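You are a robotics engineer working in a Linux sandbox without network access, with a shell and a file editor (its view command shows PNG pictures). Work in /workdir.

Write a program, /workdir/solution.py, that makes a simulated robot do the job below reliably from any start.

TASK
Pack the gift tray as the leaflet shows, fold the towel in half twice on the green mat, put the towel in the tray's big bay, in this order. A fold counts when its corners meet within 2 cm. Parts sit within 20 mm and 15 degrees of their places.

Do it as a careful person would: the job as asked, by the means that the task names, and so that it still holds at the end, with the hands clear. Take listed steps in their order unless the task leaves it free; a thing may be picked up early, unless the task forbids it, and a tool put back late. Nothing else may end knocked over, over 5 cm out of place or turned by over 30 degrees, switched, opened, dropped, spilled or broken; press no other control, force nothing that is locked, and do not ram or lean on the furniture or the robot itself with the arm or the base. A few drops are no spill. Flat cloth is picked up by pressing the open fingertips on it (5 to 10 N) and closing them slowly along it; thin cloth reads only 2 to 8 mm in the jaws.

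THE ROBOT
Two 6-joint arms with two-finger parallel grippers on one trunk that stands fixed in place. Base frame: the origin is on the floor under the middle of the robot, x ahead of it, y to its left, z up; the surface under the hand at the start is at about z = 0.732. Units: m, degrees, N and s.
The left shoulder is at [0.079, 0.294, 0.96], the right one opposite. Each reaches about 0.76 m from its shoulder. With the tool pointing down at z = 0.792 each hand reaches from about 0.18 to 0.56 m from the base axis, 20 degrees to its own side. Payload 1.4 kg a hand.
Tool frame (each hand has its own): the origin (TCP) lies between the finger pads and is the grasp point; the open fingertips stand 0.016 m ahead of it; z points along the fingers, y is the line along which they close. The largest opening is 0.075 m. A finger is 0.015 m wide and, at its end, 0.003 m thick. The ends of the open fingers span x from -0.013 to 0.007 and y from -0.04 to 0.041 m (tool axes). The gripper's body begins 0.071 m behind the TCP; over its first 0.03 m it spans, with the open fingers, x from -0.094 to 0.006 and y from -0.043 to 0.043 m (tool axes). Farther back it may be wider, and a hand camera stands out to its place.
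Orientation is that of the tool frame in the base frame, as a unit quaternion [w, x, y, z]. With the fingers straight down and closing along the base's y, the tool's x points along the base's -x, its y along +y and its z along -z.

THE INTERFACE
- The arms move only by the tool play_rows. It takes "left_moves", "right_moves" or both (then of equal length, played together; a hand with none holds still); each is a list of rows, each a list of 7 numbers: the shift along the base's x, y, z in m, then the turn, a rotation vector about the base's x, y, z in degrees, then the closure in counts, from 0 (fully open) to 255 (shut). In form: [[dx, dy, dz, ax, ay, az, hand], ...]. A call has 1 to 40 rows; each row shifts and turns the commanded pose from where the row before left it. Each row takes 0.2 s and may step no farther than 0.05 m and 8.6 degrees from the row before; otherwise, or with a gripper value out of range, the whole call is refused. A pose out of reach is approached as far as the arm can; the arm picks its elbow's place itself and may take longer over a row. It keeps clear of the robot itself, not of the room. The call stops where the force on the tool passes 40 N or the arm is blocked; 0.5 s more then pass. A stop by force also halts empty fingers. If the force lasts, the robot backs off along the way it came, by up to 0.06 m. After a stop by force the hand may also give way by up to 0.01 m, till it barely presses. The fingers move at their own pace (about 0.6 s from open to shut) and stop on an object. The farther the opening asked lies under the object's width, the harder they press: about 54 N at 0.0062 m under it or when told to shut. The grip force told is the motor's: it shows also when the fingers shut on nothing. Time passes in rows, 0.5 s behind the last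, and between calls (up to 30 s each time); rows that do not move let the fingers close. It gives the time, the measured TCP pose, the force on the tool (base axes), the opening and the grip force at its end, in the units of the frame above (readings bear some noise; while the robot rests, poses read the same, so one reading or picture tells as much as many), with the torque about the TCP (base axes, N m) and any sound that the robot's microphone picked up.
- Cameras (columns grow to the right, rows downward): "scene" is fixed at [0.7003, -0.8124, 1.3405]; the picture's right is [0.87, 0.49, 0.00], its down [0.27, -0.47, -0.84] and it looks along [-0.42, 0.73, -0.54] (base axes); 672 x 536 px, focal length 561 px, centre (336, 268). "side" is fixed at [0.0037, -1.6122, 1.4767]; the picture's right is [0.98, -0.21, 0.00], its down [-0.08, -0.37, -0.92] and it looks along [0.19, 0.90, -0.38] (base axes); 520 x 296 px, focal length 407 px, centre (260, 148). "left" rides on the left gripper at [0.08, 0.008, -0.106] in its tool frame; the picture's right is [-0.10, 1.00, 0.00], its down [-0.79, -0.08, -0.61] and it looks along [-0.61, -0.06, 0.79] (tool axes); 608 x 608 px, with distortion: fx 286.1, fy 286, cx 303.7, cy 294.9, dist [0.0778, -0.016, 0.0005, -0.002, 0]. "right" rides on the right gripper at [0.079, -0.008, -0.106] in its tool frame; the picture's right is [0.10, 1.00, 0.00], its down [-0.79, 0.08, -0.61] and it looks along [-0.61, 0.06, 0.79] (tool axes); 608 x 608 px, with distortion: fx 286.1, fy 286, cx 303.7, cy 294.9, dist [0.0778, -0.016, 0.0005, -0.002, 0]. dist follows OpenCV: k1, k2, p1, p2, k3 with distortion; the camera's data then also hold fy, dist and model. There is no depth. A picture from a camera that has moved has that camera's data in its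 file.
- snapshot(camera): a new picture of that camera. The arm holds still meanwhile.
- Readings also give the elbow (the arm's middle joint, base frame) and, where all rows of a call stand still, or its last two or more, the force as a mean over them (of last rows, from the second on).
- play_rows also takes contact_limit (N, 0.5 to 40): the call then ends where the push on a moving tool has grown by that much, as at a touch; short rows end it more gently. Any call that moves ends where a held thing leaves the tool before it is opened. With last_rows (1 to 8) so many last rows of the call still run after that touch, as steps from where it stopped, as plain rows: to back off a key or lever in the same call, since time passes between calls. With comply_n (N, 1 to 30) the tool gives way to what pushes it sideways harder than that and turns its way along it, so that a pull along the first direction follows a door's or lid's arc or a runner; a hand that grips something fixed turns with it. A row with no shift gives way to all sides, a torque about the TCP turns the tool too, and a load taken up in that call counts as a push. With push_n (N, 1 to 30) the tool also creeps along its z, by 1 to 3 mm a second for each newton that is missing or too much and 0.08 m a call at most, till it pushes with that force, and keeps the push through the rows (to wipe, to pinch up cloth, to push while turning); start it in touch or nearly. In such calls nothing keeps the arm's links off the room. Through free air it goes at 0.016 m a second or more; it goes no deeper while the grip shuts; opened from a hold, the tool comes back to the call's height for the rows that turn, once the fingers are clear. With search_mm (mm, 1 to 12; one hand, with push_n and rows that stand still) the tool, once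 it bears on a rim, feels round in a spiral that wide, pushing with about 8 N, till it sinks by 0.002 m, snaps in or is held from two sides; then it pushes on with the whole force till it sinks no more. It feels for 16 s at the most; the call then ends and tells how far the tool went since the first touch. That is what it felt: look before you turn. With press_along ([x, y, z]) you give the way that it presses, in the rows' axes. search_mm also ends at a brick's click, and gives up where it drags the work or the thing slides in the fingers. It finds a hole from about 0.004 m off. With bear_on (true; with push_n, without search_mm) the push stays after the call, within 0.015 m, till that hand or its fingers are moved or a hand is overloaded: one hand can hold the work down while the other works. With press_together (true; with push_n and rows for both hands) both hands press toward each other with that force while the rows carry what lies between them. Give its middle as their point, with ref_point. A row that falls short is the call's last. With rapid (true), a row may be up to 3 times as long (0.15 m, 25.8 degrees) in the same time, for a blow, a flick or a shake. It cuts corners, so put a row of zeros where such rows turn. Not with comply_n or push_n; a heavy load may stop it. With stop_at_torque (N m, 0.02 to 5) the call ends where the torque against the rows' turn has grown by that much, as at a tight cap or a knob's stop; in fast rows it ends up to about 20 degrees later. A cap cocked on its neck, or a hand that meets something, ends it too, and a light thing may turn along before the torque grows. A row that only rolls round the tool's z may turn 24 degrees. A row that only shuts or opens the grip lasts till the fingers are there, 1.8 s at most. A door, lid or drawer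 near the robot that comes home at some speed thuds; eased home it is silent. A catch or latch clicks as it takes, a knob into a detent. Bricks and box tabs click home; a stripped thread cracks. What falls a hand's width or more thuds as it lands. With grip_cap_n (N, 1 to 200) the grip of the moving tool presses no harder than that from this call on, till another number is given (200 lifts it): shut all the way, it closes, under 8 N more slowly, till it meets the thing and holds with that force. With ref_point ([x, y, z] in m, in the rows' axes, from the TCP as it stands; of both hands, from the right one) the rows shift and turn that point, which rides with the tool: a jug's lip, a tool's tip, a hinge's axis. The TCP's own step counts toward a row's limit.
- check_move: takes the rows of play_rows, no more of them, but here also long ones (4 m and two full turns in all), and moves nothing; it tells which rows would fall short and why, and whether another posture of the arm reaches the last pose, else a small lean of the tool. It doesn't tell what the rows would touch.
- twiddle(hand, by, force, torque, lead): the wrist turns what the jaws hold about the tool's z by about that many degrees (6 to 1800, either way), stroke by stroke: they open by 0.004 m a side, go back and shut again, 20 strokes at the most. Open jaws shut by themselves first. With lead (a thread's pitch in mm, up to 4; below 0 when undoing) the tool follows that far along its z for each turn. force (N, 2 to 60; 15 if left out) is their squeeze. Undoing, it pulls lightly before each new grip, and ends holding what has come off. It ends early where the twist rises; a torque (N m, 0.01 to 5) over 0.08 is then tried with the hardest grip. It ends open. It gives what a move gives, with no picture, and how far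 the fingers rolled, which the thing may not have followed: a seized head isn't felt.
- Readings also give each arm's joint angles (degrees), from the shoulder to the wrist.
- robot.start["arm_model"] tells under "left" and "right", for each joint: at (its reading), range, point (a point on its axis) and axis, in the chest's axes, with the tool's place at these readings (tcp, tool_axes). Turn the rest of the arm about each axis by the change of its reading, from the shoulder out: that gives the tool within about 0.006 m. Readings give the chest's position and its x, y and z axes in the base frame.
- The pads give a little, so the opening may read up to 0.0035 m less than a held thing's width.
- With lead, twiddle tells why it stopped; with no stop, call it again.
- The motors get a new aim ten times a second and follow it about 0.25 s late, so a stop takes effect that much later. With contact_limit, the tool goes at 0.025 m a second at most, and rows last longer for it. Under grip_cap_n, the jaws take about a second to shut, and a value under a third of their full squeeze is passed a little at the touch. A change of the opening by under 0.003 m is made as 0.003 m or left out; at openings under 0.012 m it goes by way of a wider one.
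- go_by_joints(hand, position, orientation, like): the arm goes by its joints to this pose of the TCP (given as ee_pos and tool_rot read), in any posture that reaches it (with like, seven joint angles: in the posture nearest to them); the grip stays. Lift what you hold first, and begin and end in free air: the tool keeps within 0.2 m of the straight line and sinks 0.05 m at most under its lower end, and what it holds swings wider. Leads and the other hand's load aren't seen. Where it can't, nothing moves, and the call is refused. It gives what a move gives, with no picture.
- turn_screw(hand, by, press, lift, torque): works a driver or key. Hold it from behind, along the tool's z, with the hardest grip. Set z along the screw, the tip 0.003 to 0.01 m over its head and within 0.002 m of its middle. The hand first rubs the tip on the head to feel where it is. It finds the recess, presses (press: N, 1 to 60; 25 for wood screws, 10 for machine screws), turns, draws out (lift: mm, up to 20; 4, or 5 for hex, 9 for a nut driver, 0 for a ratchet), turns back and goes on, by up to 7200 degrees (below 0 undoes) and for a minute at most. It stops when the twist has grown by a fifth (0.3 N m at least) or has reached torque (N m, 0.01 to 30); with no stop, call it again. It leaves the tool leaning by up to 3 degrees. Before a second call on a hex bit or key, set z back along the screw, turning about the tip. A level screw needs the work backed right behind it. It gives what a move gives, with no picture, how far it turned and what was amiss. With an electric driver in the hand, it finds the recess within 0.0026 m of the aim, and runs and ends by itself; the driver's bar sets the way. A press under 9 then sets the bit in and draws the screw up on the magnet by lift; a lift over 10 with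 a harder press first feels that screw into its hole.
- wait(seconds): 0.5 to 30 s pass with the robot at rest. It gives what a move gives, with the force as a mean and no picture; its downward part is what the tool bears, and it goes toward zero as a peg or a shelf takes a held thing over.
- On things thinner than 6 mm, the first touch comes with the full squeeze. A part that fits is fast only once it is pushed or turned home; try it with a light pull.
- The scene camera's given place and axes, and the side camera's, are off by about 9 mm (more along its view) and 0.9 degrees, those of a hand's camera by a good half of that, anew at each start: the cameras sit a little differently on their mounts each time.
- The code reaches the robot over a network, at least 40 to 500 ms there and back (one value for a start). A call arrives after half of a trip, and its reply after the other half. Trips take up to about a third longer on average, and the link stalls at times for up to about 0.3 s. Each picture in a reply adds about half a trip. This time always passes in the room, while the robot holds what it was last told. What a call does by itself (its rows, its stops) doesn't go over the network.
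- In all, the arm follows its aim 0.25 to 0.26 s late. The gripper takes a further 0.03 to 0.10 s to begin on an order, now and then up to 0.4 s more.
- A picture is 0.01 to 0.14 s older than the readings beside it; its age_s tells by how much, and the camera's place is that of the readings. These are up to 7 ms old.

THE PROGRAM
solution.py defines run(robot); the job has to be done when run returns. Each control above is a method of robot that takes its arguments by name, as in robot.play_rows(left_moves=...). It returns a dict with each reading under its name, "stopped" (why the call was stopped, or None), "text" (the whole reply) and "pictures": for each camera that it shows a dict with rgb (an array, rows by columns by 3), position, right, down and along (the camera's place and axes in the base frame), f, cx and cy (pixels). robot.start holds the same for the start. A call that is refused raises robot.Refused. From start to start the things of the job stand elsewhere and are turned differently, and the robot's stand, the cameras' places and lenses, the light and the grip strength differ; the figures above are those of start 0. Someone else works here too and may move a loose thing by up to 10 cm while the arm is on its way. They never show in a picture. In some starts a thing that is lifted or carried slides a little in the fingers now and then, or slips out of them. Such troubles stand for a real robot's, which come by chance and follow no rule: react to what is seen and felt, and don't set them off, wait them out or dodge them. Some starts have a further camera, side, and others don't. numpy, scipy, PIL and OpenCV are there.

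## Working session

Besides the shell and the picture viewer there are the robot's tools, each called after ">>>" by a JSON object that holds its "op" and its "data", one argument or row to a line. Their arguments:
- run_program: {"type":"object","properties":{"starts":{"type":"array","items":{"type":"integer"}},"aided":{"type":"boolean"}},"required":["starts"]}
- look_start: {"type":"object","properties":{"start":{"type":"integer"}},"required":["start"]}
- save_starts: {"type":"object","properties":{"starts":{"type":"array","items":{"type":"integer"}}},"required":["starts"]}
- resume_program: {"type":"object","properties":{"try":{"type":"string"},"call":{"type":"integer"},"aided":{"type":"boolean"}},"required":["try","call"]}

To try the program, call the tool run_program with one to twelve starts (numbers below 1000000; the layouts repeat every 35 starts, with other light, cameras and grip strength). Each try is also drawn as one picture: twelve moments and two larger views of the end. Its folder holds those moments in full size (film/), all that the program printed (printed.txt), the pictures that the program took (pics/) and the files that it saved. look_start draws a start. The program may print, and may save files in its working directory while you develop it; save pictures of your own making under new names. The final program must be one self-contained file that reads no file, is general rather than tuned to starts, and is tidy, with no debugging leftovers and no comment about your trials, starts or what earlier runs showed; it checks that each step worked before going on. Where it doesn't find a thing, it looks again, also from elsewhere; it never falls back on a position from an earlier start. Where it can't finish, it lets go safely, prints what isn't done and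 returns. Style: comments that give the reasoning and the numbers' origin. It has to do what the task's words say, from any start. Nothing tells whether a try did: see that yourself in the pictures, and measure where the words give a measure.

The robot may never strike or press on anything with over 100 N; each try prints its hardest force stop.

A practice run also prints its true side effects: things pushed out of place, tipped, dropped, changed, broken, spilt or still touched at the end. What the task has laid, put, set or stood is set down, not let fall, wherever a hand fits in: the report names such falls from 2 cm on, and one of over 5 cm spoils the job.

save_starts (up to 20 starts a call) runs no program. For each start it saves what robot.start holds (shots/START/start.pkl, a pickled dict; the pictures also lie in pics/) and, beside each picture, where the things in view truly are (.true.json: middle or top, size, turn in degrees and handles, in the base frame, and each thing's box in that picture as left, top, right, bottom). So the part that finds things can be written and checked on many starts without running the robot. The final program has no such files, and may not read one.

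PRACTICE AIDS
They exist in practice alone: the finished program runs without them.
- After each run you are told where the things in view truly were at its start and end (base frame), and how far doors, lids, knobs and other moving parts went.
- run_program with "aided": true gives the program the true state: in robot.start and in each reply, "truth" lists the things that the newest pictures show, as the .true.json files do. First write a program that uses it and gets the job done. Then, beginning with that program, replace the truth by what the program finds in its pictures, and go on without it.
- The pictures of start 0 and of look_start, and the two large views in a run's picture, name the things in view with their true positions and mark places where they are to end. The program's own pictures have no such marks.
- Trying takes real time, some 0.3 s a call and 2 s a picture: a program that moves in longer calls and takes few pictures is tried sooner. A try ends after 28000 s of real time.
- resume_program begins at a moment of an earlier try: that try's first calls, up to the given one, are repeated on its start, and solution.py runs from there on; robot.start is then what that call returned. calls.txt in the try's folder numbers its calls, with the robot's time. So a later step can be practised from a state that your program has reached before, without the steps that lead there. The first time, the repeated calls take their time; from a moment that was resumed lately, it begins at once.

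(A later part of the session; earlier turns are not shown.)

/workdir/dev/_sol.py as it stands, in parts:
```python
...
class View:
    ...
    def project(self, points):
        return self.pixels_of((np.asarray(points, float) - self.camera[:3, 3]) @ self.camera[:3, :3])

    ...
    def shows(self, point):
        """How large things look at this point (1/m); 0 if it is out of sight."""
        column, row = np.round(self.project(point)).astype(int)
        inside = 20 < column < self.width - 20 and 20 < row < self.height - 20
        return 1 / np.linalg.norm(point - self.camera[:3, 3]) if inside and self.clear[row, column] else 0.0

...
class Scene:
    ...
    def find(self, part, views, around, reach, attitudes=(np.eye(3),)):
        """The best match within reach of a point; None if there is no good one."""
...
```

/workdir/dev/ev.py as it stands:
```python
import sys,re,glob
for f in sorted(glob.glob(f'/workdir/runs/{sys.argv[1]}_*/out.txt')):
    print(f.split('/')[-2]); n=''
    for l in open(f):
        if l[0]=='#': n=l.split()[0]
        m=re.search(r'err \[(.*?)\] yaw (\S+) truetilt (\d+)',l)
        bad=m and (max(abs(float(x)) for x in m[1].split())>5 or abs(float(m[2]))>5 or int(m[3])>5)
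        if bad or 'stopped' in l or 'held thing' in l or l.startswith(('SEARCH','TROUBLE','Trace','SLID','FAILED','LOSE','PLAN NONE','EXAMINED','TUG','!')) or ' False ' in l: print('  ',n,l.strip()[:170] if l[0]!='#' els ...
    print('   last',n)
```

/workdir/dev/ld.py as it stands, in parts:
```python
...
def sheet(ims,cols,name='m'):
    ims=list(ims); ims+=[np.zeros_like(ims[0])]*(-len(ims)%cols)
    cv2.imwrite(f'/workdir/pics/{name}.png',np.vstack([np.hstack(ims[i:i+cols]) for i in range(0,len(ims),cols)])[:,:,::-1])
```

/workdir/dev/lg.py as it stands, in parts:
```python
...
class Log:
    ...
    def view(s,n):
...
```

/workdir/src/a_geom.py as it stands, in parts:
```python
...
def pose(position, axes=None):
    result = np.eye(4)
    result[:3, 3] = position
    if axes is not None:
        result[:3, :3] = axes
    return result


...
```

>>> {"op": "run_program", "data": {
  "starts": [7,10,13,21,23,34],
  "aided": true
}}

```text
start 7: the program ran to its end; ended at 467 s after 273 calls; force stops 0; side effects: none; picture: runs/024_start7/film.png
truly, at the start (base frame, m): blue left-foot slide middle [0.39, 0.355, 0.761], turned 88.0 degrees; blue right-foot slide middle [0.369, 0.239, 0.761], turned -93.0 degrees; soap bar middle [0.673, 0.227, 0.743], turned 135.0 degrees; nail brush middle [0.395, 0.442, 0.743], turned 90.0 degrees; bubble bath middle [0.683, 0.145, 0.766], turned 74.0 degrees; towel middle [0.445, -0.014, 0.735], its own corners [[0.32, -0.217, 0.735], [0.582, -0.201, 0.736], [0.564, 0.181, 0.735], [0.302, 0.165, 0.735]], 100% lying open; green mat top [0.445, -0.015, 0.732], turned -90.0 degrees; tray's big bay top [0.445, -0.35, 0.735], turned -90.0 degrees
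truly, at the end (base frame, m): blue left-foot slide middle [0.415, -0.489, 0.766], turned -90.0 degrees; blue right-foot slide middle [0.413, -0.57, 0.766], turned -89.0 degrees; soap bar middle [0.546, -0.475, 0.748], turned 89.0 degrees; nail brush middle [0.545, -0.547, 0.748], turned -91.0 degrees; bubble bath middle [0.549, -0.597, 0.771], turned -26.0 degrees; towel middle [0.445, -0.014, 0.735], its own corners [[0.32, -0.217, 0.735], [0.582, -0.201, 0.736], [0.564, 0.181, 0.735], [0.302, 0.165, 0.735]], 100% lying open; green mat top [0.445, -0.015, 0.732], turned -90.0 degrees; tray's big bay top [0.445, -0.349, 0.735], turned -90.0 degrees; gift tray middle [0.445, -0.439, 0.748], turned -90.0 degrees; small grey right-foot slide middle [0.505, -0.717, 0.761], turned 93.0 degrees
left slide [-1. -1.] 0; right slide [-3.  4.] 1; soap [-1.  1.] 89; brush [-3. -4.] -91; bottle [ 1. -1.] -26;

start 10: the program ran to its end; ended at 480 s after 292 calls; force stops 0; side effects: none; picture: runs/024_start10/film.png
truly, at the start (base frame, m): blue left-foot slide middle [0.286, 0.369, 0.761], turned -124.0 degrees; blue right-foot slide middle [0.329, 0.203, 0.761], turned -86.0 degrees; soap bar middle [0.615, 0.219, 0.743], turned -51.0 degrees; nail brush middle [0.439, 0.337, 0.743], turned 28.0 degrees; bubble bath middle [0.596, 0.344, 0.766], turned 105.0 degrees; towel middle [0.395, -0.064, 0.735], its own corners [[0.27, -0.267, 0.735], [0.532, -0.251, 0.736], [0.514, 0.131, 0.735], [0.252, 0.115, 0.735]], 100% lying open; green mat top [0.395, -0.065, 0.732], turned -90.0 degrees; tray's big bay top [0.395, -0.4, 0.735], turned -90.0 degrees
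truly, at the end (base frame, m): blue left-foot slide middle [0.313, 0.323, 0.761], turned -123.0 degrees; blue right-foot slide middle [0.362, -0.626, 0.766], turned -87.0 degrees; soap bar middle [0.495, -0.536, 0.748], turned -91.0 degrees; nail brush middle [0.493, -0.607, 0.748], turned -90.0 degrees; bubble bath middle [0.505, -0.654, 0.773], turned -58.0 degrees; towel middle [0.385, -0.071, 0.737], its own corners [[0.27, -0.267, 0.735], [0.532, -0.25, 0.736], [0.335, 0.014, 0.741], [0.254, 0.115, 0.735]], 86% lying open; green mat top [0.395, -0.065, 0.732], turned -90.0 degrees; tray's big bay top [0.395, -0.4, 0.735], turned -90.0 degrees; gift tray middle [0.395, -0.49, 0.748], turned -90.0 degrees; small grey right-foot slide middle [0.455, -0.767, 0.761], turned 93.0 degrees
the left arm finds no free way
left slide [-49. 864.] -33; right slide [-1.  1.] 3; soap [ 1. -7.] -91; brush [ -1. -11.] -90; bottle [10. -5.] -58;

start 13: the program ran to its end; ended at 513 s after 307 calls; force stops 0; side effects: none; picture: runs/024_start13/film.png
truly, at the start (base frame, m): blue left-foot slide middle [0.348, 0.428, 0.761], turned 99.0 degrees; blue right-foot slide middle [0.445, 0.277, 0.761], turned 92.0 degrees; soap bar middle [0.665, 0.28, 0.743], turned 174.0 degrees; nail brush middle [0.561, 0.407, 0.743], turned 43.0 degrees; bubble bath middle [0.644, 0.413, 0.766], turned -140.0 degrees; towel middle [0.445, -0.014, 0.735], its own corners [[0.32, -0.217, 0.735], [0.582, -0.2, 0.736], [0.564, 0.181, 0.735], [0.302, 0.165, 0.735]], 100% lying open; green mat top [0.445, -0.015, 0.732], turned -90.0 degrees; tray's big bay top [0.445, -0.35, 0.735], turned -90.0 degrees
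truly, at the end (base frame, m): blue left-foot slide middle [0.418, -0.492, 0.766], turned -91.0 degrees; blue right-foot slide middle [0.419, -0.572, 0.766], turned -90.0 degrees; soap bar middle [0.548, -0.475, 0.748], turned 88.0 degrees; nail brush middle [0.548, -0.546, 0.748], turned -91.0 degrees; bubble bath middle [0.548, -0.595, 0.771], turned 99.0 degrees; towel middle [0.445, -0.014, 0.735], its own corners [[0.32, -0.217, 0.735], [0.582, -0.2, 0.736], [0.564, 0.181, 0.735], [0.302, 0.165, 0.735]], 100% lying open; green mat top [0.445, -0.015, 0.732], turned -90.0 degrees; tray's big bay top [0.445, -0.349, 0.735], turned -90.0 degrees; gift tray middle [0.445, -0.439, 0.748], turned -90.0 degrees; small grey right-foot slide middle [0.505, -0.717, 0.761], turned 93.0 degrees
left slide [ 6. -0.] -1; right slide [6. 6.] 0; soap [4. 5.] 88; brush [3. 1.] -91; bottle [3. 5.] 99;

start 21: the program ran to its end; ended at 496 s after 272 calls; force stops 0; side effects: none; picture: runs/024_start21/film.png
truly, at the start (base frame, m): blue left-foot slide middle [0.415, 0.349, 0.761], turned 88.0 degrees; blue right-foot slide middle [0.435, 0.25, 0.761], turned -92.0 degrees; soap bar middle [0.756, 0.206, 0.743], turned -59.0 degrees; nail brush middle [0.648, 0.307, 0.743], turned 73.0 degrees; bubble bath middle [0.357, 0.434, 0.766], turned 175.0 degrees; towel middle [0.495, -0.014, 0.735], its own corners [[0.37, -0.217, 0.735], [0.632, -0.201, 0.736], [0.614, 0.181, 0.735], [0.352, 0.165, 0.735]], 100% lying open; green mat top [0.495, -0.015, 0.732], turned -90.0 degrees; tray's big bay top [0.495, -0.35, 0.735], turned -90.0 degrees; gift tray middle [0.495, -0.44, 0.748], turned -90.0 degrees
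truly, at the end (base frame, m): blue left-foot slide middle [0.464, -0.488, 0.766], turned -91.0 degrees; blue right-foot slide middle [0.469, -0.574, 0.766], turned -90.0 degrees; soap bar middle [0.756, 0.206, 0.743], turned -59.0 degrees; nail brush middle [0.596, -0.548, 0.748], turned 87.0 degrees; bubble bath middle [0.592, -0.596, 0.771], turned -14.0 degrees; towel middle [0.495, -0.014, 0.735], its own corners [[0.37, -0.217, 0.735], [0.632, -0.201, 0.736], [0.614, 0.181, 0.735], [0.352, 0.165, 0.735]], 100% lying open; green mat top [0.495, -0.015, 0.732], turned -90.0 degrees; tray's big bay top [0.494, -0.35, 0.735], turned -90.0 degrees; gift tray middle [0.494, -0.44, 0.748], turned -90.0 degrees
no hand can take the soap
left slide [4. 1.] -1; right slide [9. 1.] 0; soap [165. 684.] -59; brush [ 4. -3.] 87; bottle [-0.  2.] -14;

start 23: the program ran to its end; ended at 561 s after 327 calls; force stops 0; side effects: none; picture: runs/024_start23/film.png
truly, at the start (base frame, m): blue left-foot slide middle [0.453, 0.448, 0.761], turned 90.0 degrees; blue right-foot slide middle [0.435, 0.35, 0.761], turned -92.0 degrees; soap bar middle [0.765, 0.276, 0.743], turned 59.0 degrees; nail brush middle [0.647, 0.365, 0.743], turned -54.0 degrees; bubble bath middle [0.51, 0.53, 0.766], turned -95.0 degrees; towel middle [0.495, 0.086, 0.735], its own corners [[0.37, -0.117, 0.735], [0.632, -0.101, 0.736], [0.614, 0.281, 0.735], [0.352, 0.265, 0.735]], 100% lying open; green mat top [0.495, 0.085, 0.732], turned -90.0 degrees; tray's big bay top [0.495, -0.25, 0.735], turned -90.0 degrees
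truly, at the end (base frame, m): blue left-foot slide middle [0.466, -0.39, 0.766], turned -92.0 degrees; blue right-foot slide middle [0.469, -0.473, 0.766], turned -90.0 degrees; soap bar middle [0.766, 0.277, 0.743], turned 59.0 degrees; nail brush middle [0.598, -0.45, 0.748], turned -91.0 degrees; bubble bath middle [0.599, -0.497, 0.771], turned 98.0 degrees; towel middle [0.495, 0.086, 0.735], its own corners [[0.37, -0.117, 0.735], [0.632, -0.101, 0.736], [0.612, 0.281, 0.735], [0.352, 0.265, 0.735]], 100% lying open; green mat top [0.495, 0.085, 0.732], turned -90.0 degrees; tray's big bay top [0.495, -0.25, 0.735], turned -90.0 degrees; gift tray middle [0.495, -0.34, 0.748], turned -90.0 degrees; small grey right-foot slide middle [0.555, -0.617, 0.761], turned 93.0 degrees; yellow tie head middle [0.439, -0.751, 0.737], turned -101.0 degrees
no hand can take the soap
left slide [1. 1.] -2; right slide [4. 4.] 0; soap [171. 656.] 59; brush [ 1. -3.] -91; bottle [2. 3.] 98;

start 34: the program ran to its end; ended at 547 s after 289 calls; force stops 0; side effects: none; picture: runs/024_start34/film.png
truly, at the start (base frame, m): blue left-foot slide middle [0.303, 0.414, 0.761], turned 122.0 degrees; blue right-foot slide middle [0.256, 0.241, 0.761], turned -93.0 degrees; soap bar middle [0.559, 0.107, 0.743], turned -62.0 degrees; nail brush middle [0.562, 0.425, 0.743], turned -52.0 degrees; bubble bath middle [0.486, 0.342, 0.766], turned -27.0 degrees; towel middle [0.345, -0.014, 0.735], its own corners [[0.22, -0.217, 0.735], [0.482, -0.201, 0.736], [0.464, 0.181, 0.735], [0.202, 0.165, 0.735]], 100% lying open; green mat top [0.345, -0.015, 0.732], turned -90.0 degrees; tray's big bay top [0.345, -0.35, 0.735], turned -90.0 degrees
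truly, at the end (base frame, m): blue left-foot slide middle [0.315, -0.489, 0.766], turned -91.0 degrees; blue right-foot slide middle [0.319, -0.572, 0.766], turned -91.0 degrees; soap bar middle [0.447, -0.481, 0.748], turned -90.0 degrees; nail brush middle [0.448, -0.543, 0.748], turned 91.0 degrees; bubble bath middle [0.448, -0.595, 0.771], turned -171.0 degrees; towel middle [0.345, -0.014, 0.735], its own corners [[0.22, -0.217, 0.735], [0.482, -0.201, 0.736], [0.464, 0.181, 0.735], [0.202, 0.165, 0.735]], 100% lying open; green mat top [0.345, -0.015, 0.732], turned -90.0 degrees; tray's big bay top [0.345, -0.348, 0.735], turned -90.0 degrees; gift tray middle [0.345, -0.438, 0.748], turned -90.0 degrees; small grey right-foot slide middle [0.405, -0.717, 0.761], turned 93.0 degrees; leaflet middle [0.638, -0.316, 0.863], turned -87.0 degrees
left slide [-1.  0.] -1; right slide [3. 3.] -1; soap [-1. -3.] -90; brush [0. 2.] 91; bottle [-0.  3.] -171;
```

```bash
cd /workdir && python3 dev/ev.py 024; grep -n "PLAN\|TROUBLE\|RECHECK\|FAILED\|INHAND\|SLID" runs/024_start10/out.txt | head -30; grep -n "FOUND\|PLAN\|TROUBLE" runs/024_start21/out.txt runs/024_start23/out.txt
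```

```text
024_start10
   #36 LOSE left slide [0.281 0.366 0.76 ]
   #36 RECHECK left slide False LOST q0.98 s0.69 [('left slide', 'q0.98 s0.69')]
   #36 FAILED approach left slide
   #42 EXAMINED left slide True [0.309 0.323 0.76 ]
   #42 SEARCHED left slide (310,323,730|-32 t0) err [ 1  0 -1] yaw 0 truetilt 0 2s
   #42 TROUBLE the left arm finds no free way
   #54 SLID right slide (397,-64,758|-1 t2) err [ 2  1 -6] yaw -0 truetilt 2 q0.87 s0.94 w 0.0335
   #57 INHAND right slide (395,-63,761|0 t1) err [ 2  1 -8] yaw -1 truetilt 2 q0.93 s0.95 w 0.0335
   #76 SLID right slide (393,-65,754|-1 t1) err [ 3  2 -2] yaw 1 truetilt 1 q0.62 s0.91 w 0.0319
   #103 INHAND soap (396,-62,763|120 t0) err [-1 -1 17] yaw 2 truetilt 2 q0.33 s0.93 w 0.0409
   #105 FAILED lower soap
   #107 INHAND soap (392,-63,767|121 t0) err [ 0  0 17] yaw 2 truetilt 1 q0.33 s0.94 w 0.0409
   #110 INHAND soap (394,-67,769|121 t1) err [ 0  0 17] yaw 2 truetilt 2 q0.44 s0.98 w 0.0409
   #114 FAILED lower soap
   #116 INHAND soap (387,-61,755|120 t2) err [ 1 -1 17] yaw 3 truetilt 2 q0.37 s0.87 w 0.0409
   #119 INHAND soap (393,-64,761|120 t0) err [ 1  0 18] yaw 3 truetilt 1 q0.32 s0.92 w 0.0409
   #121 FAILED lower soap
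   #123 INHAND soap (389,-60,757|121 t1) err [ 2  1 18] yaw 3 truetilt 1 q0.39 s0.87 w 0.0409
   #126 INHAND soap (394,-64,762|121 t0) err [ 1  2 18] yaw 3 truetilt 1 q0.33 s0.94 w 0.0409
   #130 FAILED lower soap
   #132 INHAND soap (389,-62,756|120 t1) err [ 1  0 17] yaw 3 truetilt 1 q0.39 s0.87 w 0.0409
   #132 FAILED deliver soap
   #135 LOSE soap [ 0.393 -0.066  0.75 ]
   #144 EXAMINED soap True [ 0.39  -0.068  0.75 ]
   #144 SEARCHED soap (390,-68,736|118 t0) err [0 0 0] yaw -0 truetilt 0 8s
   #216 FAILED approach bottle
   #257 FAILED lower bottle
   #264 FAILED lower bottle
   #270 FAILED lower bottle
   #278 FAILED lower bottle
   #280 FAILED deliver bottle
   #283 LOSE bottle [ 0.475 -0.649  0.771]
   #290 EXAMINED bottle True [ 0.534 -0.667  0.75 ]
   #290 SEARCHED bottle (504,-653,735|24 t0) err [-2  1 -2] yaw 0 truetilt 66 3s
   last #292
024_start13
   #34 PLAN NONE left slide
   #39 LOSE left slide [0.386 0.41  0.76 ]
   #47 EXAMINED left slide True [0.374 0.416 0.76 ]
   #47 SEARCHED left slide (372,416,730|-172 t0) err [ 0  1 -1] yaw 0 truetilt 0 3s
   #101 SLID right slide (430,282,751|-179 t4) err [-3  1  1] yaw -0 truetilt 2 q0.98 s0.54 w 0.0321
   #184 LOSE brush [0.556 0.41  0.742]
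   #184 RECHECK brush False LOST q-1.20 s1.00 [('brush', 'q-1.20 s1.00')]
   #184 FAILED approach brush
   #192 EXAMINED brush True [0.539 0.335 0.742]
   #192 SEARCHED brush (539,334,730|44 t0) err [ 0  1 -1] yaw -1 truetilt 0 4s
   #229 SLID brush (541,-549,791|-89 t2) err [-2 -1  1] yaw -0 truetilt 1 q0.72 s0.91 w 0.0589
   #245 FAILED approach bottle
   #251 FAILED approach bottle
   #266 SLID bottle (443,-10,759|-20 t2) err [ 0 -1  1] yaw 0 truetilt 0 q0.71 s0.97 w 0.0302
   last #307
024_start21
   #40 EXAMINED bottle True [0.358 0.438 0.766]
   #40 SEARCHED bottle (356,435,735|8 t2) err [-1  0  4] yaw 0 truetilt 0 3s
   #60 RECHECK left slide True (439,-2,736|81 t0) err [ 0  6 -1] yaw -0 truetilt 0 q0.54 s0.57
   #114 SLID right slide (494,-14,746|-2 t9) err [ 1 -1 -6] yaw 0 truetilt 1 q0.90 s0.91 w 0.0319
   #117 INHAND right slide (473,-569,812|0 t1) err [-1  0 -7] yaw 1 truetilt 8 q0.63 s0.91 w 0.0319
   #126 PLAN NONE soap
   #133 LOSE soap [0.715 0.234 0.743]
   #137 EXAMINED soap False [0.758 0.211 0.743]
   #139 EXAMINED soap False [0.758 0.211 0.743]
   #141 EXAMINED soap False [0.513 0.508 0.743]
   #143 EXAMINED soap False [0.758 0.21  0.743]
   #149 EXAMINED soap False [0.584 0.512 0.751]
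   #169 EXAMINED soap True [ 0.532 -0.73   0.743]
   #169 SEARCHED soap (520,-713,756|82 t180) err [-237 -923    0] yaw 141 truetilt 0 44s
   #169 PLAN NONE soap
   #169 TROUBLE no hand can take the soap
   last #272
024_start23
   #60 RECHECK left slide True (431,37,736|84 t0) err [-1  7 -1] yaw 3 truetilt 0 q0.98 s0.56
   #131 RECHECK right slide True (476,-471,735|3 t0) err [  7   3 -12] yaw 0 truetilt 8 q0.91 s1.00
   #133 RECHECK right slide True (474,-472,735|2 t0) err [  5   2 -12] yaw -0 truetilt 8 q0.99 s1.00
   #136 RECHECK right slide True (474,-473,735|1 t0) err [  5   1 -12] yaw -1 truetilt 8 q0.91 s1.00
   #142 SLID right slide (466,-474,756|1 t3) err [ 2 -1 -9] yaw 1 truetilt 7 q0.87 s0.91 w 0.0324
   #145 INHAND right slide (462,-474,758|0 t0) err [ 3  0 -8] yaw 1 truetilt 10 q0.85 s0.91 w 0.0324
   #149 FAILED lower right slide
   #151 INHAND right slide (459,-472,746|0 t1) err [ 4  2 -8] yaw 0 truetilt 9 q0.86 s0.85 w 0.0324
   #154 INHAND right slide (465,-474,760|0 t0) err [ 4  1 -8] yaw 0 truetilt 10 q0.86 s0.91 w 0.0324
   #161 PLAN NONE soap
   #168 LOSE soap [0.72  0.253 0.743]
   #172 EXAMINED soap False [0.763 0.276 0.743]
   #207 EXAMINED soap True [ 0.51  -0.611  0.751]
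   #207 SEARCHED soap (479,-636,779|-2 t27) err [-288 -908   48] yaw -61 truetilt 0 21s
   #207 PLAN NONE soap
   #207 TROUBLE no hand can take the soap
   #214 LOSE brush [0.642 0.363 0.742]
   #214 RECHECK brush False LOST q0.78 s0.93 [('brush', 'q0.78 s0.93')]
   #214 FAILED approach brush
   #221 EXAMINED brush True [0.688 0.336 0.742]
   #221 SEARCHED brush (689,336,730|127 t0) err [ 0  0 -1] yaw -1 truetilt 0 4s
   #237 SLID brush (463,36,772|101 t9) err [-4 -2  3] yaw -0 truetilt 0 q0.58 s0.89 w 0.0589
   #237 FAILED carry brush
   #239 FAILED carry brush
   #241 SLID brush (466,40,815|101 t4) err [1 1 0] yaw -0 truetilt 0 q0.79 s0.93 w 0.0589
   #241 FAILED carry brush
   #243 FAILED deliver brush
   #246 LOSE brush [0.47  0.039 0.748]
   #254 EXAMINED brush True [0.466 0.038 0.748]
   #254 SEARCHED brush (466,38,736|100 t0) err [-2  1 -1] yaw -1 truetilt 0 3s
   last #327
024_start34
   #34 PLAN NONE left slide
   #41 LOSE left slide [0.326 0.375 0.76 ]
   #49 EXAMINED left slide True [0.318 0.394 0.76 ]
   #49 SEARCHED left slide (319,394,730|-167 t0) err [ 1  0 -1] yaw 1 truetilt 0 3s
   #81 SLID left slide (345,-19,753|82 t2) err [-1  3 -6] yaw 2 truetilt 0 q0.79 s0.95 w 0.0316
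   #84 INHAND left slide (321,-483,784|0 t1) err [ 2  1 -6] yaw 1 truetilt 2 q0.84 s0.93 w 0.0316
   #104 SLID right slide (350,-12,753|19 t5) err [ -1   3 -10] yaw 1 truetilt 1 q0.83 s0.85 w 0.0328
   #107 INHAND right slide (347,-13,757|20 t0) err [  0   3 -11] yaw 0 truetilt 5 q0.87 s0.86 w 0.0328
   #123 SLID right slide (348,-16,751|21 t5) err [ 0  1 -4] yaw 1 truetilt 1 q0.80 s0.93 w 0.0316
   #148 SLID soap (558,110,730|118 t2) err [-1 -3 -2] yaw -0 truetilt 0 q0.90 s0.98 w 0.0408
   #238 FAILED approach bottle
   #251 84 56.5 stopped in row 7 (left hand): the held thing left the tool; the commanded pose is now the measured one
   #251 FAILED carry bottle
   #253 SLID bottle (472,235,754|4 t0) err [-4  2  3] yaw -0 truetilt 1 q0.90 s0.91 w 0.0184
   last #289
024_start7
   #55 LOSE left slide [ 0.38  -0.004  0.767]
   #63 EXAMINED left slide True [ 0.379 -0.009  0.767]
   #63 SEARCHED left slide (378,-7,736|79 t0) err [-1  1 -1] yaw -1 truetilt 0 3s
   last #273
42:PLAN left slide left c16.8 tilt14 pin [80.  0. 16.] hd0 w65 o75 goal (393,-16,736|20 t0) 1.1s
46:RECHECK left slide False LOST q0.98 s0.69 [('left slide', 'q0.98 s0.69')]
47:FAILED approach left slide
56:PLAN left slide left c7.6 tilt9 pin [-26.   0.  14.] hd0 w62 o75 goal (393,-65,736|0 t0) 0.3s
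57:TROUBLE the left arm finds no free way
59:PLAN right slide left c7.5 tilt9 pin [-26.   0.  14.] hd0 w62 o75 goal (393,-65,736|0 t0) 0.9s
62:RECHECK right slide True (325,202,730|4 t0) err [-1  0 -1] yaw -0 truetilt 0 q0.99 s1.00 
66:RECHECK right slide True (326,202,730|4 t0) err [ 0  0 -1] yaw -0 truetilt 0 q0.99 s1.00 
71:INHAND right slide (321,203,751|3 t1) err [-1  1 -1] yaw 0 truetilt 2 q0.97 s0.91 w 0.0335
75:SLID right slide (397,-64,758|-1 t2) err [ 2  1 -6] yaw -0 truetilt 2 q0.87 s0.94 w 0.0335
79:INHAND right slide (395,-63,761|0 t1) err [ 2  1 -8] yaw -1 truetilt 2 q0.93 s0.95 w 0.0335
89:RECHECK right slide True (393,-61,736|-1 t0) err [ 1  4 -1] yaw -2 truetilt 0 q0.67 s1.00 
90:PLAN right slide right c2.3 tilt18 pin [-36.   0.  14.] hd0 w59 o75 goal (365,-627,735|0 t0) 0.4s
94:RECHECK right slide True (389,-63,736|1 t0) err [-3  2 -1] yaw -0 truetilt 0 q0.54 s1.00 
98:RECHECK right slide True (390,-62,736|-0 t0) err [-2  3 -1] yaw -1 truetilt 0 q0.45 s1.00 
103:SLID right slide (393,-65,754|-1 t1) err [ 3  2 -2] yaw 1 truetilt 1 q0.62 s0.91 w 0.0319
108:INHAND right slide (367,-621,780|1 t1) err [ 2  0 -1] yaw -2 truetilt 5 q0.84 s0.89 w 0.0316
118:RECHECK right slide True (367,-628,735|3 t0) err [ 3 -1 -1] yaw -0 truetilt 0 q0.89 s0.97 
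120:PLAN soap left c6.3 tilt26 pin [ 0. -0. 14.] hd180 w42 o62 goal (394,-65,736|120 t0) 0.9s
124:RECHECK soap True (612,221,730|128 t0) err [-1  1  0] yaw -1 truetilt 0 q0.86 s1.00 
127:RECHECK soap True (612,221,730|129 t0) err [0 1 0] yaw -0 truetilt 0 q0.82 s1.00 
134:INHAND soap (607,222,742|130 t1) err [ 0  4 -3] yaw 0 truetilt 1 q0.85 s0.90 w 0.0412
138:INHAND soap (396,-62,763|120 t0) err [-1 -1 17] yaw 2 truetilt 2 q0.33 s0.93 w 0.0409
141:FAILED lower soap
144:INHAND soap (392,-63,767|121 t0) err [ 0  0 17] yaw 2 truetilt 1 q0.33 s0.94 w 0.0409
148:INHAND soap (394,-67,769|121 t1) err [ 0  0 17] yaw 2 truetilt 2 q0.44 s0.98 w 0.0409
153:FAILED lower soap
156:INHAND soap (387,-61,755|120 t2) err [ 1 -1 17] yaw 3 truetilt 2 q0.37 s0.87 w 0.0409
160:INHAND soap (393,-64,761|120 t0) err [ 1  0 18] yaw 3 truetilt 1 q0.32 s0.92 w 0.0409
163:FAILED lower soap
runs/024_start21/out.txt:43:FOUND left slide (418,353,730|178 t0) err [ 2  3 -1] yaw -1 truetilt 0
runs/024_start21/out.txt:44:FOUND right slide (438,253,730|0 t0) err [ 1  2 -1] yaw 2 truetilt 0
runs/024_start21/out.txt:45:FOUND soap (758,211,730|121 t0) err [0 1 0] yaw -1 truetilt 0
runs/024_start21/out.txt:46:FOUND brush (650,310,730|73 t0) err [ 0  0 -1] yaw -1 truetilt 0
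runs/024_start21/out.txt:47:FOUND bottle (356,435,735|8 t2) err [-1  0  4] yaw 0 truetilt 0
runs/024_start21/out.txt:50:PLAN left slide left c6.6 tilt18 pin [-26.   0.  14.] hd180 w61 o75 goal (438,-13,736|80 t0) 0.3s
runs/024_start21/out.txt:76:PLAN left slide right c2.1 tilt18 pin [-36.   0.  14.] hd0 w59 o75 goal (473,-483,735|1 t0) 0.3s
runs/024_start21/out.txt:104:PLAN right slide left c6.4 tilt18 pin [-36.   0.  14.] hd0 w59 o75 goal (498,-13,736|0 t0) 0.2s
runs/024_start21/out.txt:131:PLAN right slide right c2.2 tilt21 pin [-36.   0.  14.] hd0 w60 o75 goal (470,-570,735|0 t0) 0.8s
runs/024_start21/out.txt:162:PLAN NONE soap
runs/024_start21/out.txt:215:PLAN NONE soap
runs/024_start21/out.txt:216:TROUBLE no hand can take the soap
runs/024_start21/out.txt:218:PLAN brush left c12.0 tilt29 pin [ 0.  0. 11.] hd-90 w59 o75 goal (498,-13,736|80 t0) 0.4s
runs/024_start21/out.txt:247:PLAN brush right c7.3 tilt26 pin [ 0. 11. 11.] hd-90 w59 o75 goal (604,-550,735|90 t0) 0.7s
runs/024_start21/out.txt:282:PLAN bottle left c9.1 tilt34 pin [ 0.  0. 45.] hd75 w30 o50 goal (498,-13,736|-120 t0) 1.5s
runs/024_start21/out.txt:312:PLAN bottle right c2.9 tilt36 pin [ 0.  0. 45.] hd150 w30 o50 goal (601,-592,735|-179 t0) 0.3s
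runs/024_start23/out.txt:39:FOUND left slide (447,448,730|180 t0) err [ 0  2 -1] yaw -1 truetilt 0
runs/024_start23/out.txt:40:FOUND right slide (430,350,730|-1 t0) err [ 0  2 -1] yaw 1 truetilt 0
runs/024_start23/out.txt:41:FOUND soap (759,275,730|58 t0) err [0 0 0] yaw -1 truetilt 0
runs/024_start23/out.txt:42:FOUND brush (641,363,730|127 t0) err [-1 -1 -1] yaw 1 truetilt 0
runs/024_start23/out.txt:43:FOUND bottle (503,528,730|12 t0) err [-1 -1  0] yaw 0 truetilt 0
runs/024_start23/out.txt:46:PLAN left slide left c6.7 tilt18 pin [-26.   0.  14.] hd180 w61 o75 goal (430,34,736|80 t0) 0.3s
runs/024_start23/out.txt:74:PLAN left slide right c2.0 tilt18 pin [-36.   0.  14.] hd0 w59 o75 goal (465,-385,735|0 t0) 0.3s
runs/024_start23/out.txt:104:PLAN right slide left c6.5 tilt18 pin [-36.   0.  14.] hd0 w59 o75 goal (491,34,736|0 t0) 0.2s
runs/024_start23/out.txt:134:PLAN right slide right c2.2 tilt21 pin [-36.   0.  14.] hd0 w60 o75 goal (468,-470,735|1 t0) 0.6s
runs/024_start23/out.txt:164:PLAN right slide right c5.7 tilt18 pin [-36.   0.  14.] hd0 w59 o68 goal (464,-473,735|0 t0) 1.0s
runs/024_start23/out.txt:204:PLAN NONE soap
runs/024_start23/out.txt:256:PLAN NONE soap
runs/024_start23/out.txt:257:TROUBLE no hand can take the soap
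runs/024_start23/out.txt:259:PLAN brush left c7.3 tilt29 pin [ 0.  0. 11.] hd-90 w59 o75 goal (461,34,736|100 t0) 0.2s
runs/024_start23/out.txt:280:PLAN brush left c9.9 tilt42 pin [-0.  0. 11.] hd-90 w59 o75 goal (461,34,736|100 t0) 0.2s
runs/024_start23/out.txt:328:PLAN brush right c1.7 tilt24 pin [ 0.  0. 11.] hd-90 w59 o75 goal (597,-455,735|90 t0) 0.3s
runs/024_start23/out.txt:360:PLAN bottle left c7.0 tilt29 pin [ 0.  0. 45.] hd75 w30 o50 goal (461,34,736|-100 t0) 0.7s
runs/024_start23/out.txt:388:PLAN bottle right c1.6 tilt26 pin [-0. -0. 45.] hd135 w30 o50 goal (601,-489,735|-149 t0) 0.3s
```

View /workdir/runs/024_start10/film.png

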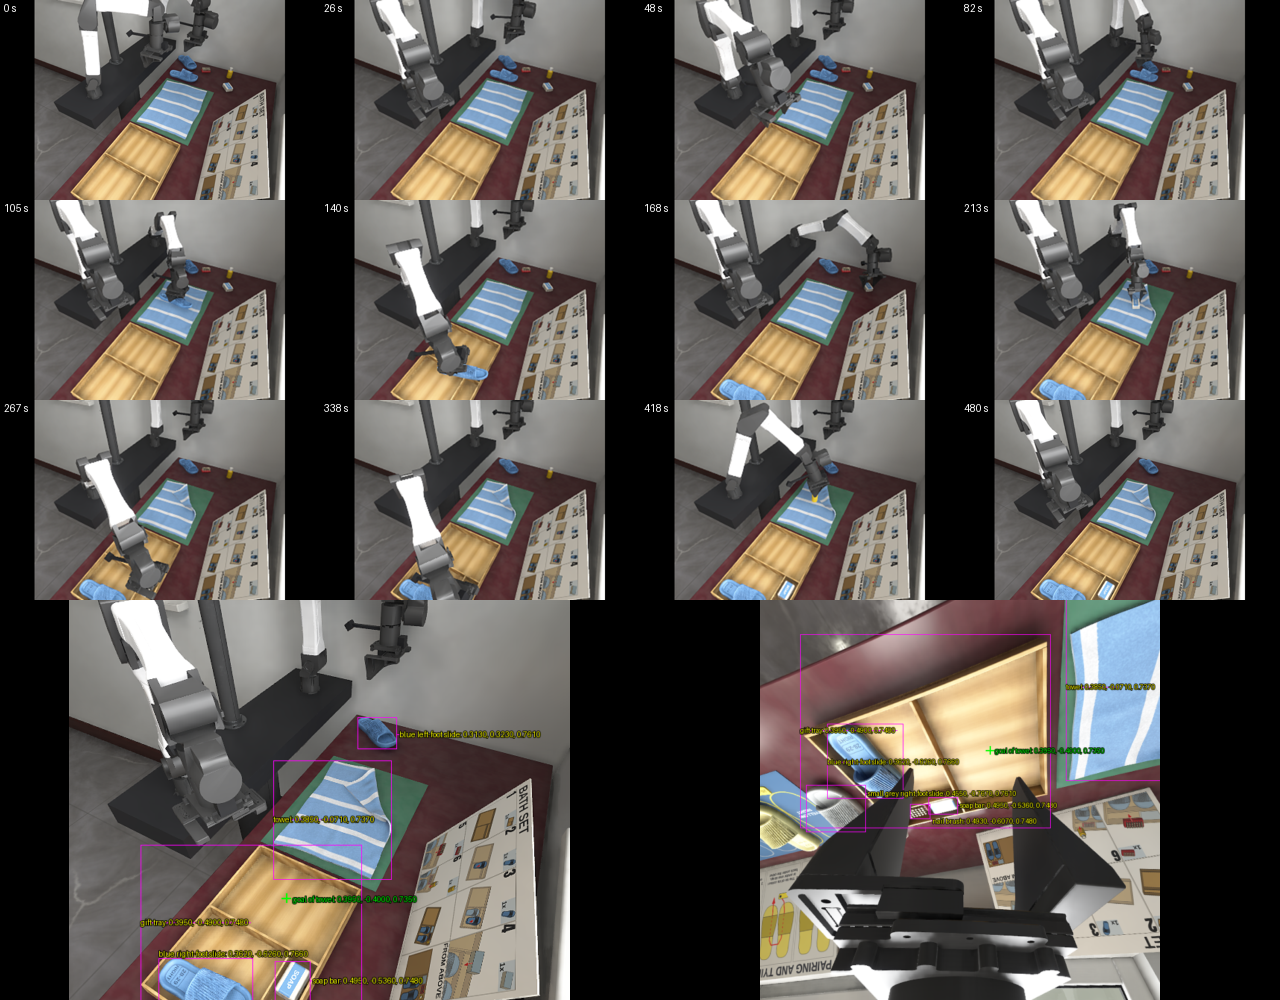

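```bash
cd /workdir && sed -n 160,182p runs/024_start21/out.txt | cut -c1-220; echo; sed -n 200,216p runs/024_start23/out.txt | cut -c1-220; echo; awk '/^#24[0-9]|^#25[0-9]|^#26[0-4]/{print substr($0,1,170)} !/^#/{if(p)print} /^#240/{p=1} /^#265/{p=0}' runs/024_start10/out.txt
```

```text
RECHECK right slide True (479,-573,735|-1 t0) err [ 3 -1 -1] yaw -1 truetilt 0 q0.82 s1.00 
CHECKPOINT 126
PLAN NONE soap
#127 t215.3 (394+4.7) 9  r [0.2824, -0.4218, 0.9734] [-28   0 105  69  90  -4] F [3.6, -1.7, 1.4] w 0.075 0.2  
#128 t219.9 (399+5.3) 20  l [0.7389, 0.2159, 0.841] [ 8 71 37 20 97 14] F [-5.3, 1.6, 0.1] w 0.0 38.5  
#129 snap left idx 38 (1.2)
RECHECK soap True (754,212,730|121 t0) err [-4  2  0] yaw -0 truetilt 0 q0.96 s1.00 
#130 t223.6 (406+2.9) 15  l [0.7411, 0.2116, 0.7837] [ 8 77 40 11 98 15] F [-0.8, 0.0, 0.7] w 0.0 38.5  
#131 t225.8 (408+3.0) 8  l [0.7386, 0.2111, 0.7772] [ 8 77 41 10 98 15] F [0.1, 0.3, 0.4] w 0.0 38.3  
#132 t227.3 (411+2.1) 5 {'push_n': 4, 'press_along': [0, 0, -1]} l [0.7439, 0.2103, 0.776] [ 8 77 41  8 98 15] F [-8.7, 0.9, 3.3] w 0.0 38.1  
#133 t230.3 (414+5.2) 12 {'push_n': 4, 'press_along': [0, 0, -1]} l [0.7302, 0.2289, 0.7729] [  7  69  64 -14  97  14] F [5.6, -1.2, 5.4] w 0.0 38.7  
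LOSE soap [0.715 0.234 0.743]
#134 t232.3 (419+2.4) 7  l [0.6972, 0.2325, 0.7778] [ 7 63 68 -3 97 14] F [1.9, -0.2, -1.8] w 0.0 38.3  
#135 t234.4 (421+2.4) 8  l [0.6944, 0.2319, 0.8372] [ 7 57 66  6 97 14] F [-1.0, 0.4, -0.9] w 0.0 38.3  
#136 t237.5 (424+2.3) 11  l [0.6386, 0.2235, 0.8981] [ 8 59 37 52 94  7] F [-3.0, 0.1, -1.2] w 0.0746 0.1  
#137 snap left idx 39 (1.2)
EXAMINED soap False [0.758 0.211 0.743]
#138 t240.2 (428+2.1) 5  l [0.5396, 0.2442, 0.9037] [ 6 47 56 63 91  6] F [4.6, 0.7, 1.2] w 0.0746 0.1  
#139 snap left idx 40 (1.5)
EXAMINED soap False [0.758 0.211 0.743]
#140 t245.5 (435+3.3) 6  l [0.5357, 0.3879, 0.91] [-10  46  55  64  88 -10] F [3.4, -0.7, 0.5] w 0.0746 0.0  
#141 snap left idx 41 (1.2)
EXAMINED soap False [0.513 0.508 0.743]

#160 t250.7 (464+2.7) 8  r [0.4281, -0.4756, 0.8062] [-26  32 105  25  81 -27] F [0.4, 0.4, -1.4] w 0.0655 0.0  
#161 snap right idx 43 (1.4)
RECHECK right slide True (469,-473,735|-0 t0) err [ 3  2 -1] yaw -1 truetilt 0 q0.93 s1.00 
CHECKPOINT 161
PLAN NONE soap
#162 t255.5 (471+4.2) 8  r [0.2844, -0.4179, 0.9749] [-27   0 105  69  90  -3] F [4.4, -2.5, 2.2] w 0.0749 0.0  
#163 t260.1 (475+5.0) 20  l [0.7466, 0.2719, 0.8357] [ 3 74 33 21 93  7] F [-9.5, 0.5, 0.2] w 0.0 39.2  
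#164 snap left idx 44 (1.2)
RECHECK soap True (759,276,730|59 t0) err [-1  1  0] yaw 0 truetilt 0 q0.92 s1.00 
#165 t263.6 (482+3.0) 14  l [0.7554, 0.2709, 0.7906] [ 3 78 37 11 93  8] F [3.2, -0.3, 1.6] w 0.0 38.0  
#166 t266.0 (485+2.3) 9  l [0.7498, 0.2698, 0.7826] [ 3 78 38 11 94  8] F [-5.2, 0.6, 1.5] w 0.0 38.8  
#167 t267.6 (487+2.1) 5 {'push_n': 4, 'press_along': [0, 0, -1]} l [0.7542, 0.2696, 0.7791] [ 3 79 38  9 94  8] F [-3.0, 0.0, 1.9] w 0.0 38.6  
#168 t270.6 (489+5.7) 12 {'push_n': 4, 'press_along': [0, 0, -1]} l [0.7249, 0.2476, 0.7538] [  5  71  62 -10  96   9] F [-3.6, 0.4, 3.5] w 0.0 39.2  
LOSE soap [0.72  0.253 0.743]
#169 t272.6 (495+4.8) 7  l [0.7081, 0.2499, 0.7806] [ 5 65 64 -2 96  9] F [-6.4, -0.3, -0.5] w 0.0 38.3  
#170 t274.7 (500+2.2) 8  l [0.7072, 0.25, 0.8413] [ 5 59 62  7 96  9] F [-0.7, -0.9, -0.6] w 0.0 38.7  
#171 t277.3 (502+2.7) 8  l [0.5052, 0.1823, 0.9002] [14 25 96 28 87 -8] F [2.4, -1.0, -1.4] w 0.0745 0.2  

#240 t401.3 (702+4.2) 14  l [0.2953, 0.3071, 0.9737] [ -2  -4 109  69  90  -2] F [-0.3, -1.4, 0.6] w 0.0744 0.1  
#241 t404.6 (706+3.5) 13  r [0.3903, -0.0698, 0.8527] [ 34  22 108  26  89   0] F [-1.7, -1.3, -0.1] w 0.0499 0.1  
#242 snap right idx 66 (1.3)
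RECHECK bottle True (392,-69,736|-37 t0) err [0 0 0] yaw 0 truetilt 1 q0.82 s1.00 
#243 t406.8 (711+2.3) 6  r [0.3922, -0.0674, 0.8261] [ 35  25 111  19  89   0] F [-0.6, -0.2, 1.1] w 0.0499 0.0  
#244 t408.1 (713+1.3) 3  r [0.391, -0.0682, 0.8234] [ 35  26 111  19  89  -1] F [-0.9, -0.4, 1.4] w 0.0499 0.0  
#245 snap right idx 67 (1.3)
RECHECK bottle True (392,-69,736|-40 t0) err [0 0 0] yaw 0 truetilt 1 q0.87 s1.00 
#246 t410.3 (716+2.0) 6  r [0.3911, -0.0679, 0.7951] [ 35  29 113  14  89   1] F [0.6, -0.6, 0.5] w 0.0499 0.1  
#247 t411.6 (718+1.2) 3  r [0.3898, -0.0685, 0.7936] [ 35  30 113  13  89   1] F [0.5, 0.4, 0.9] w 0.0499 0.0  
#248 t413.4 (719+3.3) 3  r [0.3902, -0.0691, 0.7928] [ 35  30 114  13  90   1] F [1.4, 0.3, 1.2] w 0.031 31.7  
#249 t414.5 (722+1.6) 2  r [0.3903, -0.0692, 0.7928] [ 35  30 113  13  90   1] F [-1.1, -0.7, 1.3] w 0.0307 52.7  
#250 t416.2 (724+3.9) 5  r [0.3874, -0.0722, 0.8115] [ 34  27 112  18  90   1] F [0.3, -0.3, -2.0] w 0.0307 53.2  
#251 snap right idx 68 (1.5)
INHAND bottle (389,-73,753|-40 t1) err [-1 -1 -2] yaw -0 truetilt 2 q0.77 s0.97 w 0.0307
#252 t418.4 (730+2.9) 4  r [0.3869, -0.073, 0.8311] [ 34  25 110  22  90   1] F [-0.4, -0.2, -1.4] w 0.0307 53.1  
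#253 t427.0 (733+14.4) 40  r [0.4919, -0.6563, 0.8464] [-39  59  48  48  95   7] F [-3.6, 2.9, -1.4] w 0.0307 52.7  
#254 snap right idx 69 (1.7)
INHAND bottle (498,-656,786|-120 t1) err [ 0  2 -3] yaw 0 truetilt 2 q0.76 s0.97 w 0.0307
#255 t429.5 (749+2.7) 7  r [0.458, -0.6431, 0.8407] [-40  50  66  40  94   6] F [3.0, -1.9, -0.3] w 0.0307 53.0  
#256 t430.8 (752+1.5) 3  r [0.4585, -0.6435, 0.8443] [-40  49  66  40  94   5] F [0.2, 0.0, -0.4] w 0.0307 52.6  
#257 t433.1 (753+4.0) 8  r [0.4636, -0.6508, 0.8234] [-40  51  69  34  94   5] F [3.8, -2.3, 4.0] w 0.0307 52.8  
FAILED lower bottle
#258 t434.8 (757+2.4) 5  r [0.4586, -0.6449, 0.8285] [-40  50  68  38  94   5] F [1.4, -1.6, -1.2] w 0.0307 52.5  
#259 snap right idx 70 (1.6)
INHAND bottle (464,-644,769|-119 t0) err [ 1  2 -2] yaw 0 truetilt 2 q0.83 s0.97 w 0.0307
#260 t436.6 (761+2.1) 3  r [0.4594, -0.6447, 0.8303] [-40  50  68  38  94   5] F [0.3, -1.1, -1.0] w 0.0307 52.4  
#261 t437.8 (764+1.7) 3  r [0.4615, -0.6471, 0.8282] [-40  50  68  36  94   5] F [1.0, -0.8, 0.7] w 0.0307 52.5  
#262 snap right idx 71 (1.6)
INHAND bottle (468,-646,769|-119 t1) err [ 2  3 -2] yaw 0 truetilt 2 q0.82 s0.97 w 0.0307
#263 t439.5 (767+1.9) 3  r [0.4599, -0.6449, 0.8274] [-40  50  68  37  94   5] F [1.7, -1.1, 0.0] w 0.0307 52.4  
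#264 t441.4 (769+2.9) 6  r [0.465, -0.6498, 0.8227] [-40  51  69  33  94   5] F [0.9, -0.5, 6.8] w 0.0307 52.1  
FAILED lower bottle
```

```bash
cd /workdir/dev && cat > t_a.py <<'E'
from lg import *
L=Log('024_start21'); ims=[]
for n in (128,135,137,139):
    if n not in L.byn: print('no',n); continue
    v=L.view(n); ims.append(v.rgb.copy())
    p=L.parts['soap']; print(n,v.project(np.array([[.758,.211,.743]])),v.shows(np.array([.758,.211,.743])))
    m=L.sc.find(p,[v],np.array([.758,.211,.743]),.04,[np.eye(3)]+p.topples); print(m and (m.quality,m.seen,m.pose[:3,3]))
print(L.sc.surroundings[0].round(3))
sheet(ims,2)
E
python3 t_a.py
```

```text
no 128
no 135
137 [[289.3521 200.6929]] 3.162312934844219
(np.float64(0.977507000211402), np.float64(1.0), array([0.7577, 0.2108, 0.73  ]))
139 [[291.7454 301.7727]] 2.475993195102305
(np.float64(0.9545940193582785), np.float64(1.0), array([0.7575, 0.21  , 0.73  ]))
[[ 0.682 -0.45   0.73 ]
 [ 0.796 -0.447  1.005]
 [ 0.836 -0.446  1.005]
 [ 0.905 -0.444  0.73 ]
 [ 0.67  -0.006  0.73 ]
 [ 0.784 -0.003  1.005]
 [ 0.824 -0.002  1.005]
 [ 0.893 -0.     0.73 ]]
```

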